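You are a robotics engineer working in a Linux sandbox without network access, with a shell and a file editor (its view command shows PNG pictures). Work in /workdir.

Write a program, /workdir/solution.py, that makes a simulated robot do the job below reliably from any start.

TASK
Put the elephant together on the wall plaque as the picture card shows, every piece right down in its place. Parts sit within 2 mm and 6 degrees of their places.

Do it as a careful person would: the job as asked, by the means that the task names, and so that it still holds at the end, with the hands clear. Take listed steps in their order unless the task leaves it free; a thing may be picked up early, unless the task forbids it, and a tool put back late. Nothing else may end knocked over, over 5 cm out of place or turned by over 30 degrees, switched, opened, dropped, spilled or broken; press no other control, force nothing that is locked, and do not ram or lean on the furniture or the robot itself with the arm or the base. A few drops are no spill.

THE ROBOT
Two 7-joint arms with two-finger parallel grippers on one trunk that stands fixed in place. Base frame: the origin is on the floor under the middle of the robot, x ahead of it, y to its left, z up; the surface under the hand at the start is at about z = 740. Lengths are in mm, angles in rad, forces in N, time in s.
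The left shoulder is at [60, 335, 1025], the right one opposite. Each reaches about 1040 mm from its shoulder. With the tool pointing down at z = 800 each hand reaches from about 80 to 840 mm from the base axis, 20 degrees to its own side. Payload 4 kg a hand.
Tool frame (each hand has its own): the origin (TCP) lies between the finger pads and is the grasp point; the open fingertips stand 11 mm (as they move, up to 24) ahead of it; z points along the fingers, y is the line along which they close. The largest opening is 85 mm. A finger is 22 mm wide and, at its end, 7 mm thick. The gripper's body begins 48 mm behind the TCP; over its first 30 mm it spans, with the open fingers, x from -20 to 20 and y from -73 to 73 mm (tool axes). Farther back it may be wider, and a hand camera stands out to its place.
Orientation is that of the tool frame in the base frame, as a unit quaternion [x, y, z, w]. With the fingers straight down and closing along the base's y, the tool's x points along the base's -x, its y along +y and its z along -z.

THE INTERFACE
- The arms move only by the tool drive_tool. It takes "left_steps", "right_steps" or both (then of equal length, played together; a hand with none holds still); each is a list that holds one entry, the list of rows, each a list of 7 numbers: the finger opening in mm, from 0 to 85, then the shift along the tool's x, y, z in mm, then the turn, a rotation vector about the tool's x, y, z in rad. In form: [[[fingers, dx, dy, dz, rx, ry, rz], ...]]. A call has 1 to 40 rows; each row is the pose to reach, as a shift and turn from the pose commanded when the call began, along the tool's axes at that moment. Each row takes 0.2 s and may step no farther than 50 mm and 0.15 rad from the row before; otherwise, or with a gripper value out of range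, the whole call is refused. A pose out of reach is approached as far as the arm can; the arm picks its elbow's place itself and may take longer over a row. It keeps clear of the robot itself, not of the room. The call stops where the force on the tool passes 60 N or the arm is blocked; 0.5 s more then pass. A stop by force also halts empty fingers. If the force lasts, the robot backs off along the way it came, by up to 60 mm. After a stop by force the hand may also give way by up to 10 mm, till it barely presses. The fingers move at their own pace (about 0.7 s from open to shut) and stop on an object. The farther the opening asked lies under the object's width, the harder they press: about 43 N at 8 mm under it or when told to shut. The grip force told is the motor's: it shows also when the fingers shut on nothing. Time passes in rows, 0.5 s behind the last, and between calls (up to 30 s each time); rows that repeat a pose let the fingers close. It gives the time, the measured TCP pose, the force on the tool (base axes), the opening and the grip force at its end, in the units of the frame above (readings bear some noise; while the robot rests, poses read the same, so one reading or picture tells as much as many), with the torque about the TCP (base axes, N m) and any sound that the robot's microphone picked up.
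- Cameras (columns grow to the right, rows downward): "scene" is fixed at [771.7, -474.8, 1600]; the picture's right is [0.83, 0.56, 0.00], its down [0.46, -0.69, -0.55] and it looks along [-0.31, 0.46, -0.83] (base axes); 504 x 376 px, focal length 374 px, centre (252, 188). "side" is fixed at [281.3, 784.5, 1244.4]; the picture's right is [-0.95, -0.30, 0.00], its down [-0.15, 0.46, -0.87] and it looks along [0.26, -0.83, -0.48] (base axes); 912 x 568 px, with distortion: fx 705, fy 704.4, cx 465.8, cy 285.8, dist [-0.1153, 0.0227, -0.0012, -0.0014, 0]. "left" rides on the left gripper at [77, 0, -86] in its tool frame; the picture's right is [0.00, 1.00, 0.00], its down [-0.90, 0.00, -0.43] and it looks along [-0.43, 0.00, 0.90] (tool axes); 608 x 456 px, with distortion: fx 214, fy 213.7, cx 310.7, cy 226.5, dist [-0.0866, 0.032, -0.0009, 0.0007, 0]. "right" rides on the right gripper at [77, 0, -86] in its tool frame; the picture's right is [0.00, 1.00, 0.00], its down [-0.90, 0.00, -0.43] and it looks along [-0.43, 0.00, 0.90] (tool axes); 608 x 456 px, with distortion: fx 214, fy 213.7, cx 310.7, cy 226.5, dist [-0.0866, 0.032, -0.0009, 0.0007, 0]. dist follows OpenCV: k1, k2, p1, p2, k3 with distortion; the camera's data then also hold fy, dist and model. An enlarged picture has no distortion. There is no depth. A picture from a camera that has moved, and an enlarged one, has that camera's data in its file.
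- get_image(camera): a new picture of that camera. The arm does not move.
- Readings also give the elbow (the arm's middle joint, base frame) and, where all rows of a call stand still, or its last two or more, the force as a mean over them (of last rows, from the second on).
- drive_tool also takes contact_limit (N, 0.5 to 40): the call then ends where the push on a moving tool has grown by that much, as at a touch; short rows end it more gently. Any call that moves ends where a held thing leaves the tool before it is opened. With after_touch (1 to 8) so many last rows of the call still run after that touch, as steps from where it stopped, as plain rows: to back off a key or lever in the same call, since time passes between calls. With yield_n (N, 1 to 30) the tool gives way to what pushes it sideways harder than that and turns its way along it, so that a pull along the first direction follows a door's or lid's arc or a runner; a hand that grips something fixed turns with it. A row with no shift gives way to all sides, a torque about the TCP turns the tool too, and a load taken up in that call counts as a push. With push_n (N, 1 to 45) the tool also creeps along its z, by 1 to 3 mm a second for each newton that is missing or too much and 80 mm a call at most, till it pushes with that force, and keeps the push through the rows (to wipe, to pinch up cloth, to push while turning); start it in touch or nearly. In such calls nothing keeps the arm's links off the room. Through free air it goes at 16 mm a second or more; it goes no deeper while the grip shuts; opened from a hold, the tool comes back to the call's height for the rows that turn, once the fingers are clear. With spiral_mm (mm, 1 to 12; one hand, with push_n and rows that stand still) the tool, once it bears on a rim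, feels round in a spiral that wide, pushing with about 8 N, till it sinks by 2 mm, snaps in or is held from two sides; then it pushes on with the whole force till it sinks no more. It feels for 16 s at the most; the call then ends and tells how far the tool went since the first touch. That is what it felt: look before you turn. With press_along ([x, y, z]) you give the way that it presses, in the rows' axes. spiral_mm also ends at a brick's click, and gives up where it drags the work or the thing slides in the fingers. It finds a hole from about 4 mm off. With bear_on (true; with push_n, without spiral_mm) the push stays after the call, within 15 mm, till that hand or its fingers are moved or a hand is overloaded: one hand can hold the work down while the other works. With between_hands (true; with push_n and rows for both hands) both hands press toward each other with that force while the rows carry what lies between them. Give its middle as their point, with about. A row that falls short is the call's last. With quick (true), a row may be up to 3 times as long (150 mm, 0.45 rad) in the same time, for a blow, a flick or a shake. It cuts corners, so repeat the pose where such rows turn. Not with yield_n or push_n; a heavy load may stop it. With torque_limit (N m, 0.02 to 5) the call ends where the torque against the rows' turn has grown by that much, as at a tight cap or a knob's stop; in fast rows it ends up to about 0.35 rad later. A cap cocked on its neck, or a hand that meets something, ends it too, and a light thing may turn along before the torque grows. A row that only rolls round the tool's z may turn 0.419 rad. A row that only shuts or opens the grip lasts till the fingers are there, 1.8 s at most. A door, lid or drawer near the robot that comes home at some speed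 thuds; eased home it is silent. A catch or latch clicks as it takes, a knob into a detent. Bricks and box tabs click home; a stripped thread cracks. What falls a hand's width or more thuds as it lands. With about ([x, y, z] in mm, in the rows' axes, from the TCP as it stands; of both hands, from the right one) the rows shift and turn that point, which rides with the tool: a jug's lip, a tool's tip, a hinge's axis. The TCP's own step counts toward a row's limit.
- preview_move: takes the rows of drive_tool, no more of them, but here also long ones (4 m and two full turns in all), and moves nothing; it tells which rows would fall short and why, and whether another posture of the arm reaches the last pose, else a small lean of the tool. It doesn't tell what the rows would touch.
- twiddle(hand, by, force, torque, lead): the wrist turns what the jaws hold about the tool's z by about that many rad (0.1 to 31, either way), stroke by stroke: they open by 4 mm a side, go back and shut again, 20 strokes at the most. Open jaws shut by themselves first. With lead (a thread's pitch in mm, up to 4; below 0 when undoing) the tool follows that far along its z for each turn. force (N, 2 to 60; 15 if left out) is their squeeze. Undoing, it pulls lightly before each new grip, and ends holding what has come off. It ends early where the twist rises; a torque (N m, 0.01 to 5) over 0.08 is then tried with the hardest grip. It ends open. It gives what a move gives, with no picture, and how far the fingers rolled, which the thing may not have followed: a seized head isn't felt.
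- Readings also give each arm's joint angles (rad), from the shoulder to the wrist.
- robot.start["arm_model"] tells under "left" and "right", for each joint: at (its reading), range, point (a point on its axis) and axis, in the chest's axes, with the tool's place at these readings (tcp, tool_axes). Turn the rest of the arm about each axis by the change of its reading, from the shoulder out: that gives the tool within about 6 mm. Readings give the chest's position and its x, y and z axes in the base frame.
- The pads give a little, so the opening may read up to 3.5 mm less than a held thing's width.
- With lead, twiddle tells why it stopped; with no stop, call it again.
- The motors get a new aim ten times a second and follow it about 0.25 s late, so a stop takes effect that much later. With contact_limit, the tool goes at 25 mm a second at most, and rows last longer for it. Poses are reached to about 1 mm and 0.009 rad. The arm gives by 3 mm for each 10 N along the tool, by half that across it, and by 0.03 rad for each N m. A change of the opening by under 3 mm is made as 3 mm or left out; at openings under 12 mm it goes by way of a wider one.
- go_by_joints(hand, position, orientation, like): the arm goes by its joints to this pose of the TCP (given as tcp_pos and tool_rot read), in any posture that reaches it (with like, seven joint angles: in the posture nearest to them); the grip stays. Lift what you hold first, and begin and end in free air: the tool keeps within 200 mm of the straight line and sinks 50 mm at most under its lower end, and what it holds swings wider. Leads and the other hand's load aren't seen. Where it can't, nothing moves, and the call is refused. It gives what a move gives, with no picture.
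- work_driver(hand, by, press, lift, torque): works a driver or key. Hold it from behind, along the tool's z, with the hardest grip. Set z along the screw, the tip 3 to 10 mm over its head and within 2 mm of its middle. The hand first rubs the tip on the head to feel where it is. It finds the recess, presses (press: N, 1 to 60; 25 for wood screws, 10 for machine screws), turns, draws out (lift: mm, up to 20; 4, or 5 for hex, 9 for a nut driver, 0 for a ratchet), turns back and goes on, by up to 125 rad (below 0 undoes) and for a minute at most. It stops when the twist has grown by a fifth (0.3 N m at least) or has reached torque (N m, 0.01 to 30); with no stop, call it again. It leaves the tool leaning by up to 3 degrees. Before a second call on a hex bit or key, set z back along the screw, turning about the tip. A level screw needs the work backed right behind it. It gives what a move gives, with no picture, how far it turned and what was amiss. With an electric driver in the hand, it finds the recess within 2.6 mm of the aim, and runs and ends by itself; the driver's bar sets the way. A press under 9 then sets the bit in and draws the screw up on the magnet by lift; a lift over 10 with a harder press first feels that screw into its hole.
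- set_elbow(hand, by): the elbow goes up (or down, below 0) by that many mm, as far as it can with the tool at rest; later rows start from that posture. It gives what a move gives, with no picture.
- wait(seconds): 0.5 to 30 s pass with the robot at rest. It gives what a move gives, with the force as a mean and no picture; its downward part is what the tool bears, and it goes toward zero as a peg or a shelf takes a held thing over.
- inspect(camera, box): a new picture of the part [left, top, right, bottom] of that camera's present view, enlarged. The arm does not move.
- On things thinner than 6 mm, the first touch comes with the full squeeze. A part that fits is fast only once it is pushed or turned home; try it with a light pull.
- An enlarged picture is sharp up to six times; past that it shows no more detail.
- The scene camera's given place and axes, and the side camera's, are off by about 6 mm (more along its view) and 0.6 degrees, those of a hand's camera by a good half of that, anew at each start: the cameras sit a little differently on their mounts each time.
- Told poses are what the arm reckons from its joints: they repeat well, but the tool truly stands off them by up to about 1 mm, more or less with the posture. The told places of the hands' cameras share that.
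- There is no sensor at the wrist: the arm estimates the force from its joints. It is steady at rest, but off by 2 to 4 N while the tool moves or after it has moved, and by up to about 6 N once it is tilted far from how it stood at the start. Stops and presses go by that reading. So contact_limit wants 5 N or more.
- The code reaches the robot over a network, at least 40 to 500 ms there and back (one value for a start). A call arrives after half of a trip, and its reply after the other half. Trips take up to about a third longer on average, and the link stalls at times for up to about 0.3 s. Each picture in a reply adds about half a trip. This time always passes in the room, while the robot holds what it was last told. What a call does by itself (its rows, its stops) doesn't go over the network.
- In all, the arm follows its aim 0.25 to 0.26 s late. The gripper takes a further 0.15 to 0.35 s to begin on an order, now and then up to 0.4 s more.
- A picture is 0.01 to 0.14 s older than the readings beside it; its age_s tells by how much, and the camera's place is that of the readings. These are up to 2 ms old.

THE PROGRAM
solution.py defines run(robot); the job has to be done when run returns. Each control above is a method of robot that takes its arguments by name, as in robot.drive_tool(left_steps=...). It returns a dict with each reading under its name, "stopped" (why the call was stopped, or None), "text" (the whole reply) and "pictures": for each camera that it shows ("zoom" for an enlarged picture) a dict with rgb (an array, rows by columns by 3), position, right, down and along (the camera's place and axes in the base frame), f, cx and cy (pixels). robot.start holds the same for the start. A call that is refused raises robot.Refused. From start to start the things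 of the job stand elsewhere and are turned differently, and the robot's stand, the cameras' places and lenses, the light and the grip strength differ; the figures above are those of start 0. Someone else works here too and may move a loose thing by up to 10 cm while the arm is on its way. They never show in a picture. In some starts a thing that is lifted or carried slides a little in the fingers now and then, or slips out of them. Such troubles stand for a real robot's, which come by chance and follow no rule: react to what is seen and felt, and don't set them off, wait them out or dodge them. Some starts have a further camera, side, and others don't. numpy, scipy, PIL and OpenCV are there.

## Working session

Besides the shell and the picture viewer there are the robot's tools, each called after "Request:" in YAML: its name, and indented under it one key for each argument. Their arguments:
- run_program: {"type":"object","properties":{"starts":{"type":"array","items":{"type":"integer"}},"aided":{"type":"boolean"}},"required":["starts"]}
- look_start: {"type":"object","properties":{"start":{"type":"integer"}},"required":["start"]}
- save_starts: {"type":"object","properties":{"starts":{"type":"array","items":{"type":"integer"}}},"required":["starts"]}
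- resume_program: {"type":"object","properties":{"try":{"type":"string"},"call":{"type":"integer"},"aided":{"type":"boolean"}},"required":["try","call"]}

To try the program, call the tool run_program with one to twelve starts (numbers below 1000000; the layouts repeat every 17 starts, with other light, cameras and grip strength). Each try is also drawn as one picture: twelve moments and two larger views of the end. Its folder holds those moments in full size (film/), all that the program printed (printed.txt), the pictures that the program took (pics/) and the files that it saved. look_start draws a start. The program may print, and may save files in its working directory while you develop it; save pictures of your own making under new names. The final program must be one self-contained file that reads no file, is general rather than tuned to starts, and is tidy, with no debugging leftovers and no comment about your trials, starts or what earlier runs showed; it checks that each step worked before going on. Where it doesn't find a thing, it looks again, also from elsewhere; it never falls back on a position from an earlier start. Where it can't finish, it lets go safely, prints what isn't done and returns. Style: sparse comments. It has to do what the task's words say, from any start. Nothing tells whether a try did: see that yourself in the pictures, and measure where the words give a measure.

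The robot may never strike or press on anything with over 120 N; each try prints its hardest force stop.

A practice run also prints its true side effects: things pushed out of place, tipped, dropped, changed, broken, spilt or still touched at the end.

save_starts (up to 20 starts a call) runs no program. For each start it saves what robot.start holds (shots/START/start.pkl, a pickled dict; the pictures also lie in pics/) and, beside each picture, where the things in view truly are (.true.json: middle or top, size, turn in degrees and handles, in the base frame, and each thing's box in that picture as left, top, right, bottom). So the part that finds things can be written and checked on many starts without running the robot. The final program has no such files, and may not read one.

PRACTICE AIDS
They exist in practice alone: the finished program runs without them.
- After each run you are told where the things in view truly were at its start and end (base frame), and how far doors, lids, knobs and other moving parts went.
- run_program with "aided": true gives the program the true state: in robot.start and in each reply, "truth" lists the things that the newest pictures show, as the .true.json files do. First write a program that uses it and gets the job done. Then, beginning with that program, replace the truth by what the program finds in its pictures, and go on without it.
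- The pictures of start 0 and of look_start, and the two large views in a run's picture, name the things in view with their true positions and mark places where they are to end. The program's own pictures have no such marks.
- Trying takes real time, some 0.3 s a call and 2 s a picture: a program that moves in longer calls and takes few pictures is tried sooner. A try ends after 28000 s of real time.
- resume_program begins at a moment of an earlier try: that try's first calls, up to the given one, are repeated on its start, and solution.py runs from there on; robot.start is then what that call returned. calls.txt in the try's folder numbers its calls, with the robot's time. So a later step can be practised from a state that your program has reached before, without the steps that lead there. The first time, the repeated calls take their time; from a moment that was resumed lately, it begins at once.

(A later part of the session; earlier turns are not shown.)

```bash
cd /workdir && cat src/z_dev.py; cat src/shapes.txt | cut -c1-220; cat summ.py grips.py ov.py
```

```text
# ======== development tail
import pickle, sys, time, traceback, os
np.set_printoptions(suppress=True, precision=2, linewidth=200)
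NUM = {}
_LOG = open('log.txt', 'w'); _print = print
def print(*a, **k):
    _print(*a, file=_LOG, flush=True)
    if not str(a[0]).startswith(' '): _print(*a)
DEV = dict(n=0, calls=0, pics=0, truth={}, job=None)
def _fmt(T):
    return f"{np.round(T[:3,3],1)} yaw {math.degrees(math.atan2(T[1,0],T[0,0])):.1f} tilt {math.degrees(tilt(T)):.1f}"
_fit = fit
def fit(thing, start, sights, spread, reach=4.0, frame=None, floor=-np.inf):
    T, share = _fit(thing, start, sights, spread, reach, frame, floor)
    DEV['n'] += 1
    who = sys._getframe(1).f_code.co_name
    d = twist(np.linalg.inv(start) @ T)
    print(f"   fit{DEV['n']} {who} {thing.name} pics {[NUM.get(id(v.rgb)) for v,_ in sights]} share {share:.2f} -> {_fmt(T)} d {d[:3]} {np.degrees(d[3:])}")
    ims = []
    for view, masks in sights:
        im = view.rgb.clip(0,255).astype(np.uint8).copy()
        for m, col in zip(masks, ((255,0,255),(0,255,255))):
            cv2.drawContours(im, cv2.findContours(m, cv2.RETR_LIST, cv2.CHAIN_APPROX_NONE)[0], -1, col, 1)
        at, normals, found, scale = match_edges(thing, T, view, masks, 1.0, floor)
        px = view.project(apply(T, at)); e = ((px-found)*normals).sum(1)
        for q, x in zip(px, e):
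            col = (255,0,0) if np.isnan(x) else (0,255,0) if abs(x) < 3*math.hypot(.3,.12*scale) else (0,0,255)
            cv2.circle(im, (int(q[0]*8), int(q[1]*8)), 10, col, -1, cv2.LINE_AA, 3)
        cv2.putText(im, f"{DEV['n']} {who} {thing.name} {share:.2f}", (4,16), 0, .55, (255,255,255), 2)
        ims.append(cv2.resize(im, (608,456)))
    cv2.imwrite(f"fit{DEV['n']:03d}.jpg", np.hstack(ims)[...,::-1], [1, 80])
    return T, share
_look = Arm.look
def look(self, region=None, margin=12.0):
    v = _look(self, region, margin); DEV['pics'] += 1; v.number = NUM[id(v.rgb)] = DEV['pics']
    job = DEV['job']
    state = dict(rgb=cv2.imencode('.png', DEV['shot']['rgb'])[1], focal=v.focal, centre=v.centre, camera=v.camera, tool=v.tool, opening=v.opening, hand=self.hand,
                 pieces={p.name: (p.pose, p.seated) for p in job.pieces}, plaque=job.plaque.pose, board=job.board, grip=self.grip, held=self.held and self.held.name, width=self.width, call=DEV['calls'])
    pickle.dump(state, open(f'view{v.number:03d}.pkl', 'wb'))
    print(f"   pic{v.number} {self.hand} f {v.focal:.0f} eye {v.eye.round()} call {DEV['calls']}")
    return v
Arm.look = look
_drive = Arm.drive
def drive(self, poses, **options):
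    try:
        return _drive(self, poses, **options)
    finally:
        m = self.tool[:3,3]-poses[-1][:3,3]; r = self.reply
        who = sys._getframe(1).f_code.co_name + '<' + sys._getframe(2).f_code.co_name
        extra = [l for l in r['text'].split('\n') if not l.startswith(('left_','right_','t:','chest','left joints','right joints'))]
        print(f"  c{DEV['calls']} t{r['t']} {self.hand} {who} n{len(poses)} {list(options.values())[:1] or ''} at {self.tool[:3,3].round(1)} miss {m.round(1)} {np.degrees(twist(np.linalg.inv(poses[-1])@self.tool)[3:]).round(1)} w{self.winding(self.tool):.1f} j7 {self.reading('joint angles')[6]:.1f} o{self.opening:.0f}/{self.reading('opening')} F{self.reading('ft_force')}", *[e[:70] for e in extra])
Arm.drive = drive
def _wrap(name, show):
    f = getattr(Job, name)
    def g(self, *a, **k):
        t = time.process_time(); r = f(self, *a, **k); print(f" {name}", show(self, r, *a), f"cpu {time.process_time()-t:.1f}"); return r
    setattr(Job, name, g)
_wrap('plan', lambda s, r, p, *a: f"{p.name} none" if r[0] is None else f"{p.name} {r[0].arm.hand} cost {r[0].cost:.1f} gcost {r[0].grasp.cost} w {r[0].grasp.width:.1f} open {r[0].opening:.0f} pitch {180-math.degrees(tilt(r[0].grasp.tool)):.0f} target {r[1][:3,3].round()}")
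_wrap('calibrate', lambda s, r, arm: f"{arm.hand} mount {CAMERA_AXES@arm.mount[:3,3]} {np.degrees(twist(arm.mount)[3:])} offset {arm.offset} plaque {_fmt(s.plaque.pose)}")
_wrap('check_seat', lambda s, r, p, *a: f"{p.name} seated {p.seated} rel {twist(np.linalg.inv(s.plaque.pose@p.home)@p.pose)[:3]} {np.degrees(twist(np.linalg.inv(s.plaque.pose@p.home)@p.pose)[3:])}")
_wrap('spot_pieces', lambda s, r, v, w: '; '.join(f"{p.name}: {'-' if p.pose is None else _fmt(p.pose)}" for p in w))
_cand = candidates
def candidates(piece, view, unknown, level):
    r = _cand(piece, view, unknown, level); print('   cand', piece.name, [(round(s,2), T[:2,3].round().tolist()) for s, T in r]); return r
_init = Job.__init__
def init(self, robot):
    _init(self, robot); DEV['job'] = self
Job.__init__ = init
class Proxy:
    def __init__(self, robot): self.r = robot
    def __getattr__(self, name):
        f = getattr(self.r, name)
        if name in ('start', 'Refused'): return f
        def g(**k):
            DEV['calls'] += 1; r = f(**k)
            if name == 'inspect': DEV['shot'] = r['pictures']['zoom']
            if name == 'preview_move': print('   preview', r['text'][:200].replace('\n', ' '))
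            return r
        return g
_run = run
def run(robot):
    try:
        _run(Proxy(robot))
    except Exception:
        print(traceback.format_exc())
    print('calls', DEV['calls'], 'pics', DEV['pics'], 'cpu', time.process_time())
SHAPES = {
    "tail": """
        73.7,32.7 72.9,32.2 72.2,31.4 71.9,30.5 71.8,29.5 73.7,24.9 75.1,20.3 75.9,19 78.7,16.3
        81.1,12.5 84.1,6.4 85.3,2.6 87.1,-7.8 87.7,-10.2 86.9,-15.1 87,-16.9 87.5,-18.5
        88.7,-20.7 89.9,-22.6 93.5,-26.5 95.9,-28.2 97,-28.3 97.9,-28.2 98.8,-27.7 99.5,-26.9
        100.3,-24.8 101.1,-20.1 101.3,-15.9 100.7,-12.7 99,-8.5 98.8,-5.8 97.7,2.9 96.9,6.8
        95.7,10.4 93.4,15.7 91.4,19.7 89.4,22.9 86.3,26.8 83.2,29.3 80.3,30.9 75.9,32.7
        74.7,32.9""",
    "trunk": """
        -106.8,63.7 -108,62.8 -109.1,61.7 -109.9,60.2 -110.2,58.7 -110.2,57.5 -110,56
        -106.6,49.3 -106,47.1 -106.5,45.4 -109.3,38.9 -110.3,35.8 -111.4,29.2 -112,23
        -111.9,19.4 -111.2,15.2 -110.4,12.6 -108.4,8 -105.9,4 -104,1.7 -102.3,-0.2 -98.7,-2.9
        -94.3,-4.7 -88.5,-5.5 -83.3,-5 -78.4,-3.9 -73.4,-1.7 -71,-0.3 -68.8,1.4 -68.1,2.7
        -68.1,4.2 -68.8,5.5 -71.6,8.4 -73.5,10.7 -77.1,16.7 -78.6,17.6 -80.1,17.6 -85.1,14.3
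        -88,13.5 -89.8,13.3 -90.9,13.8 -92.1,14.8 -93.4,16.6 -94.7,19 -95.4,20.9 -95.6,22.4
        -95.8,25.6 -95.6,29.1 -95.2,33.6 -93,40.5 -92.2,43.7 -92,46.9 -92.5,50.2 -93.7,53.4
        -95.1,56.1 -97.9,60.3 -99.6,62.4 -101.2,63.6 -103.1,64.2 -104.9,64.3""",
    "head": """
        -52.8,55.9 -55.5,55.5 -57.9,54.7 -60.2,53.8 -62.9,52.4 -65.6,50.6 -67.5,49 -69.1,47.4
        -70.8,45.3 -72.2,43.2 -73.3,40.9 -75,35.9 -75.8,29.8 -75.9,27 -75.6,23.8 -75.1,21.3
        -74.3,18.9 -71.9,14.2 -68.6,9.9 -64.9,6.5 -62.5,5.1 -60.5,4.1 -55.5,2.4 -50.6,1.7
        -46.1,1.9 -40.7,3.1 -35.6,5.2 -31.3,7.8 -29.6,9.3 -27.9,11.1 -26.7,13 -25.5,15.2
        -23.8,20.2 -23,25.9 -22.9,29.4 -23.1,32.1 -23.6,35.3 -24.3,38.2 -26.3,43.4 -27.6,45.8
        -29,47.9 -31.4,50.4 -35,52.7 -40.2,54.6 -43.4,55.3 -47.3,55.9 -50.1,56.1""",
    "body": """
        71,22.5 69.6,26 67.3,30.2 64.4,34.2 61.4,37.3 58.4,39.6 55.8,41.1 52.3,42.5 48.5,43.5
        43.8,44.2 37.3,44.8 29.5,45.1 22.3,45.1 7.6,43.9 -11.8,41.8 -17.8,40.8 -19.1,40.2
        -20.1,39.3 -20.5,38.4 -20.5,36.9 -19.6,31.3 -19.6,26.5 -20.3,21 -21.7,16 -23,12.7
        -25,9.3 -27.1,7.1 -30.4,4.1 -30.9,2.9 -30.9,1.6 -29.7,-1.1 -28.1,-4 -26.3,-6.4
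        -24.4,-8.3 -22.6,-9.7 -20.2,-11 -16.8,-12 -14.1,-12.6 -6.4,-13.1 5.6,-13 29.4,-13.4
        50.1,-12.7 56.1,-12.2 58.9,-11.8 63.2,-10.5 66.1,-8.6 67.5,-7.1 68.7,-5.5 70.5,-1.6
        71.2,1 72,4.4 72.6,10.7 72.3,16.9""",
    "front leg": """
        -20.8,-15 -22.2,-16.1 -22.7,-17.8 -21,-38.8 -24.3,-58.8 -24.4,-60.1 -24.3,-61.1
        -23.2,-62.4 -22.2,-62.8 -21.3,-63 -2.2,-63 0,-62.7 1.3,-61.5 1.8,-59.8 0,-39.1 1.4,-20.1
        1.2,-18.1 0,-16.8 -1.4,-16.4 -10.4,-16.2 -14.7,-15.8 -19.3,-14.9""",
    "hind leg": """
        68,-12.5 66.7,-12.5 62.6,-14.3 57.4,-15.4 53,-15.8 42.5,-16.2 41.5,-16.6 40.7,-17.2
        39.8,-18.7 40.1,-20.7 42.2,-27.4 53.8,-44.6 54.2,-46.4 57.3,-62.1 58.2,-63.6 59.8,-64.4
        61.5,-64.2 79.6,-59.9 80.5,-59.5 81.3,-58.9 82,-57.3 81.6,-55.3 70.3,-25.6 70.1,-23.9
        70.4,-15.1 69.7,-13.5 68.9,-12.9""",
    "ear": """
        -37.5,48.2 -40.8,47.7 -43.2,47 -45.5,45.6 -47.1,44 -48,42.1 -48.5,39.2 -48.7,36.2
        -48.6,32.2 -48,26.5 -47.2,22 -45.5,15.8 -43.7,11.1 -41.7,7.4 -39.2,4.2 -38,3.3 -36.7,2.5
        -35.5,2.1 -34.5,2.1 -33.3,2.3 -31.7,3 -28.4,5.3 -25.4,8.6 -22.9,12.4 -20.2,17.7
        -18.6,22.2 -18,25.9 -17.9,30.4 -18.4,34.1 -19.5,38 -21,40.9 -23,43.2 -26.2,45.5
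        -30.1,47.2 -34,48.1""",
    "saddle cloth": """
        1.2,42.1 0.2,41.3 -0.5,40.3 -0.9,39.1 -0.9,37.9 -0.1,3.1 0.2,1.4 1.2,0 2.2,-0.8
        23.7,-7.6 25.2,-7.9 26.9,-7.5 46.9,-1.1 48.3,-0.5 49.2,0.3 49.9,1.6 50.2,3.1 51,37.8
        50.8,39.8 49.7,41.5 48.6,42.2 47.2,42.5 25.1,45.1 3.7,42.6""",
    "tuft": """
        88.1,-7.9 88.5,-10.6 87.6,-16 88.2,-18.8 94.2,-26.4 96.4,-27.5 98.2,-27.5 99.7,-24.9
        100.6,-18 100.4,-14.3 98.3,-8.1""",
    "cap": """
        -42,53.9 -42.6,54.4 -45.2,54.9 -50,55.3 -53.4,55.1 -56.8,54.3 -60.7,52.8 -64.3,50.6
        -67.1,48.2 -69,46.2 -69.2,45.6 -67,44.4 -62.5,43.2 -57.1,43.3 -54.1,43.9 -50,45.6
        -47.4,47.3 -44.1,50.6""",
    "eye": """
        -68.4,30.1 -67.8,29 -66.2,27.9 -64,27.1 -61.9,26.7 -59.8,27.1 -56.7,28.1 -55.1,29.1
        -54.6,30.2 -55.4,31.4 -57.6,32.8 -60.1,34 -62.2,34.4 -64,33.9 -66.2,32.6 -67.7,31.3""",
    "cap dots": """
        -68.7,41.8 -64.4,40.6 -59.9,40 -55.5,40.5 -51.1,41.8 -47.2,43.9 -43.7,46.7 -40.8,50.2""",
    "ear dots": """
        -33.9,5.3 -37.4,6.8 -39.8,10.2 -41.6,13.9 -43,17.9 -44.1,21.9 -44.9,25.9 -45.4,30.1
        -45.7,34.2 -45.6,38.4 -44.5,42.4 -41,44.5 -36.9,45.1 -32.8,44.8 -28.9,43.4 -25.4,41.2
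        -22.8,38 -21.5,34 -20.9,29.9 -21,25.8 -21.9,21.7 -23.5,17.8 -25.4,14.2 -27.7,10.7
        -30.5,7.6""",
    "front band": "-22.2,-50 -0.4,-49.8 -0.3,-44.6 -20.9,-44.4",
    "front toes": "-18.5,-60.9 -11.5,-60.9 -4.5,-60.9",
    "hind band": "77.6,-47.4 75.4,-42.5 55.1,-47.5 56.6,-52.7",
    "hind toes": "62.1,-62.7 69,-61 75.7,-59.3",
    "painted legs": "2,-58 50,-58 51,-42 38,-15 2,-15",
    "head pegs": "-39,37 -36,17",
    "body pegs": "8,35 42,35",
}
import os,sys,re,glob,numpy as np
for d in sys.argv[1:]:
    L=open(d+('/log.txt' if os.path.exists(d+'/log.txt') else '/printed.txt')).read().split('\n'); print('==',d)
    out=[]; dz=''; low=[]
    for l in L:
        m=re.match(r'  c(\d+) t\S+ (\w+) (\w+)<insert .* miss \[(.*?)\]',l)
        if m and m.group(3) in('lower','press'):
            v=np.array(m.group(4).split(),float); dz+=f" {m.group(3)[0]}{v[2]-(3 if m.group(3)=='lower' else 0):.1f}"; hand=m.group(2)[0]
        m=re.match(r'   fit(\d+) (\w+) (.*?) pics .* share (\S+)',l)
        if m: last=m.group(4); lastn=m.group(1)
        m=re.match(r' check_seat (.*?) seated (\w+) rel \[(.*?)\] \[(.*?)\]',l)
        if m:
            v=np.array(m.group(3).split(),float); r=np.array(m.group(4).split(),float)
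            out.append(f"{m.group(1)[:6]}({hand}{dz}|{last}|{np.hypot(*v[:2]):.1f},{r[2]:.1f}){'' if m.group(2)=='True' else ' NO fit'+lastn}"); dz=''
        if l and not l.startswith(' '): out.append(f'\n  [{lastn}] '+l+'\n')
    print(' '.join(out))
import sys,re,os,numpy as np
np.set_printoptions(suppress=True,precision=1,linewidth=200)
for d in sys.argv[1:]:
    L=open(d+('/log.txt' if os.path.exists(d+'/log.txt') else '/printed.txt')).read().split('\n'); F=[]
    for l in L:
        m=re.match(r'   fit(\d+) see_grip (.*?) pics \[(\d+)\] share (\S+) .* d \[(.*?)\] \[(.*?)\]',l)
        if m: F.append((int(m.group(1)),m.group(2),float(m.group(4)),np.array(m.group(5).split(),float),np.array(m.group(6).split(),float)))
    for a,b in zip(F[::2],F[1::2]):
        if np.abs(b[3]).max()>1.3 or np.abs(b[4]).max()>3.5 or a[2]<.7: print(d[-8:],*a,'|',*b[2:])
import sys,cv2,numpy as np
# ov.py dir n1 n2 ... -> v/ov.png
d=sys.argv[1]; tiles=[]
for n in sys.argv[2:]:
    im=cv2.imread(f'{d}/fit{int(n):03d}.jpg')
    tiles+=[im[:,k:k+608] for k in range(0,im.shape[1],608)]
c=3 if len(tiles)>4 else 2
while len(tiles)%c: tiles.append(tiles[0]*0)
cv2.imwrite('/workdir/v/ov.png',np.vstack([np.hstack(tiles[i:i+c]) for i in range(0,len(tiles),c)]))
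```

```bash
cd /workdir && ls runs; cat src/z_exp.py; cat colstat.py | head -30; grep -n "boss" runs/010_start1/printed.txt | head -40
```

```text
002_start1
003_start1
004_start1
005_start1
006_start1
008_start1
009_start1
010_start0
010_start1
010_start2
010_start3
010_start4
010_start5
np.set_printoptions(suppress=True, precision=2, linewidth=200)
def run(robot):
    for hand, at, yaw in (('left', (594, -51, 830), 0.3), ('right', (620, 140, 830), -3.4)):
        a = Arm(robot, hand); o = Arm(robot, 'right' if hand == 'left' else 'left')
        if hand == 'left': o.move(tool_pose((400, -380, 1000), -1))
        a.move(tool_pose(at, yaw))
        a.reply = robot.wait(seconds=1)
        T0 = a.tool; cmd = np.zeros(3)
        def step(d, hold=2, n=1, **k):
            nonlocal cmd
            v = T0[:3,:3].T @ np.array(d, float)
            rows = [[85, *map(float, v*(i+1)/n), 0, 0, 0] for i in range(n)]
            rows += [rows[-1]]*hold
            a.reply = robot.drive_tool(**{hand+'_steps': [rows]}, **k); cmd = cmd + d
            e = a.tool[:3,3]-T0[:3,3]-cmd
            r = np.degrees(twist(a.tool@np.linalg.inv(T0))[3:])
            s = ''
            if k.pop('w', True):
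                for _ in range(2):
                    a.reply = robot.wait(seconds=0.5); s += f" {a.tool[:3,3]-T0[:3,3]-cmd}"
            print(hand, d, hold, k, 'err', e, r, 'later', s)
        for _ in range(5): step((0,0,-3))
        step((0,0,15), n=2)
        for _ in range(3): step((0,0,-3), hold=0)
        step((0,0,-10), n=5, contact_limit=7)
        step((0,0,19), n=2)
        step((0,0,-15), n=2)
        for _ in range(4): step((0.4,0,0))
        for _ in range(4): step((0,-0.4,0))
        for _ in range(3): step((-0.5,0.5,-1.5))
        step((0,0,-10), n=5, contact_limit=7)
        a.move(tool_pose((400, 380*a.side, 1000), a.side))
import sys,glob,pickle
exec(open('main.py').read())
P=elephant(); S={k:[] for k in ('orange','orange wall','red','red wall','yellow','yellow wall','green','green wall','teal','pocket','board','table')}
def load(f):
    s=pickle.load(open(f,'rb')); rgb=cv2.GaussianBlur(cv2.imdecode(s['rgb'],1).astype(np.float32),(0,0),.7)
    return s,View(rgb,s['focal'],s['centre'],s['camera'],s['tool'],s['opening'])
rng=np.random.default_rng(0)
for d in sys.argv[1:]:
  for f in sorted(glob.glob(d+'/view*.pkl'))[9:]:
    s,v=load(f)
    if s['board'] is None: continue
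    poses={p.name:(s['tool']@s['grip'] if s['held']==p.name else s['pieces'][p.name][0]) for p in P}
    if any(T is None for T in poses.values()): continue
    g=v.gripper_mask(); sil={}
    for p in P:
        m=v.blank(); p.draw(m,v,poses[p.name]); sil[p.name]=m
    def take(k,m):
        px=v.rgb[m>0]
        if len(px)>20: S[k].append(px[rng.integers(0,len(px),20)])
    allp=np.max(list(sil.values()),0)
    for p in P:
        T=poses[p.name]; sc=v.scale(T[:3,3])
        if sc<2.3 or not (s['pieces'][p.name][1] or s['held']==p.name): continue
        top=v.blank(); fill(top,v.project(apply(T,at_height(p.outline,p.height))))
        hide=g.copy()
        for o in P:
            if o is not p and poses[o.name][2,3]>T[2,3]-1: hide|=sil[o.name]
        wall=(1-grow(1-sil[p.name],sc*1.2))&(1-grow(top,sc*1.2))&(1-grow(hide,sc*2))
        if s['held']==p.name or p.base: take(p.colour+' wall',wall)
        for k,m in p.paint: fill(top,v.project(apply(T,at_height(m,p.height))),0)
52:   cand mirror boss []
61: spot_pieces tail: [670.2 259.4 748.1] yaw -2.7 tilt 0.0; trunk: -; head: -; body: [489.8 320.2 747.4] yaw 108.0 tilt 0.0; front leg: [609.7 334.9 747.4] yaw -10.3 tilt 0.0; hind leg: -; ear: [746.6 297.7 745.2] yaw -170.6 tilt 0.0; saddle cloth: -; mirror boss: - cpu 2.4
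69:   cand mirror boss [(0.72, [728.0, -195.0])]
78:   fit27 resting_pose mirror boss pics [11] share 0.93 -> [ 730.1 -194.7  750. ] yaw -0.2 tilt 7.6 d [ 1.91 -0.13  2.27] [ 0.69 -7.58 -0.15]
79:   fit28 resting_pose mirror boss pics [11] share 0.66 -> [ 728.1 -194.9  749.8] yaw -0.0 tilt 0.0 d [-0.73 -0.07 -0.14] [ 0.   -0.    0.11]
80: spot_pieces trunk: [ 490.5 -287.2  745.4] yaw -80.3 tilt 0.0; head: [ 523.5 -143.6  747.8] yaw 11.6 tilt 0.0; hind leg: [ 657.9 -164.7  745.5] yaw -148.0 tilt 0.0; saddle cloth: [ 622.6 -284.3  743.6] yaw -34.3 tilt 0.0; mirror boss: [ 730.1 -194.7  750. ] yaw -0.2 tilt 7.6 cpu 1.2
683: plan mirror boss right cost 1.7 gcost 0 w 20.0 open 42 pitch 0 target [605.  14. 807.] cpu 0.0
686:   fit248 resting_pose mirror boss pics [139] share 1.00 -> [ 729.4 -195.   748.4] yaw -1.0 tilt 2.4 d [-0.94 -0.39 -1.58] [-1.14  5.18 -0.86]
687:   fit249 resting_pose mirror boss pics [139] share 1.00 -> [ 728.6 -194.9  748.1] yaw -1.0 tilt 0.0 d [-0.34  0.04 -0.2 ] [ 0. -0.  0.]
688:   cand mirror boss [(0.82, [729.0, -195.0])]
689:   fit250 resting_pose mirror boss pics [139] share 1.00 -> [ 728.8 -194.9  748.1] yaw -0.0 tilt 0.4 d [ 0.19 -0.34  0.36] [ 0.05 -0.42 -0.01]
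690:   fit251 resting_pose mirror boss pics [139] share 1.00 -> [ 728.6 -194.9  748.1] yaw -0.0 tilt 0.0 d [-0.06 -0.01 -0.  ] [-0. -0. -0.]
691: spot_pieces mirror boss: [ 728.6 -194.9  748.1] yaw -0.0 tilt 0.0 cpu 0.1
692: plan mirror boss right cost 1.7 gcost 0 w 20.0 open 42 pitch 0 target [605.  14. 807.] cpu 0.0
696:   fit252 resting_pose mirror boss pics [139, 140] share 0.93 -> [ 728.4 -195.1  747.9] yaw 20.0 tilt 0.8 d [-0.2  -0.14 -0.2 ] [-0.36  0.71 20.01]
697:   fit253 resting_pose mirror boss pics [139, 140] share 0.87 -> [ 728.6 -194.9  748.1] yaw 23.1 tilt 0.0 d [0.1  0.03 0.15] [-0.    0.    3.12]
703:   fit254 see_grip mirror boss pics [141] share 1.00 -> [ 728.6 -194.9  792.8] yaw 17.4 tilt 1.0 d [ 0.46 -0.46 -0.19] [-0.14  0.21 -2.6 ]
704:   fit255 see_grip mirror boss pics [141] share 1.00 -> [ 728.6 -195.   793.3] yaw 19.9 tilt 3.7 d [ 0.42 -0.49  0.29] [-2.11  2.08 -0.06]
709:   fit257 see_grip mirror boss pics [143] share 0.73 -> [604.6  14.1 793.1] yaw 17.5 tilt 0.1 d [-0.1   0.08  0.05] [ 0.02 -0.03  0.01]
710:   fit258 see_grip mirror boss pics [143] share 0.70 -> [604.3  13.5 791.3] yaw 17.7 tilt 3.0 d [-0.51 -0.45 -1.76] [ 2.48 -1.62  0.26]
715:   fit260 see_grip mirror boss pics [145] share 0.64 -> [604.3  14.  785.1] yaw 17.5 tilt 0.1 d [ 0.06 -0.04 -0.06] [-0.02  0.03 -0.  ]
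716:   fit261 see_grip mirror boss pics [145] share 0.74 -> [603.4  11.8 779.7] yaw 17.8 tilt 6.1 d [-1.4  -1.91 -5.47] [ 4.45 -3.99  0.45]
725:   fit263 see_grip mirror boss pics [147] share 0.47 -> [604.9  13.7 784.9] yaw 17.8 tilt 0.1 d [ 0.08 -0.08 -0.  ] [-0.01  0.    0.01]
726:   fit264 see_grip mirror boss pics [147] share 0.45 -> [602.9   9.6 784. ] yaw 17.5 tilt 8.7 d [-3.06 -3.38 -0.92] [-6.    6.21 -0.03]
727:mirror boss: it does not sit in the fingers as it should; looking again
733:   cand mirror boss []
734: spot_pieces mirror boss: - cpu 0.0
737:   cand mirror boss []
738: spot_pieces mirror boss: - cpu 0.0
741:   cand mirror boss []
742: spot_pieces mirror boss: - cpu 0.0
745:   cand mirror boss []
746: spot_pieces mirror boss: - cpu 0.0
750:   cand mirror boss []
751: spot_pieces mirror boss: - cpu 0.0
755:   cand mirror boss []
756: spot_pieces mirror boss: - cpu 0.0
760:   cand mirror boss []
761: spot_pieces mirror boss: - cpu 0.0
764:   cand mirror boss []
```

```bash
cd /workdir && python3 ov.py runs/010_start1 249 253 254 257 260
```

```text
(no output)
```

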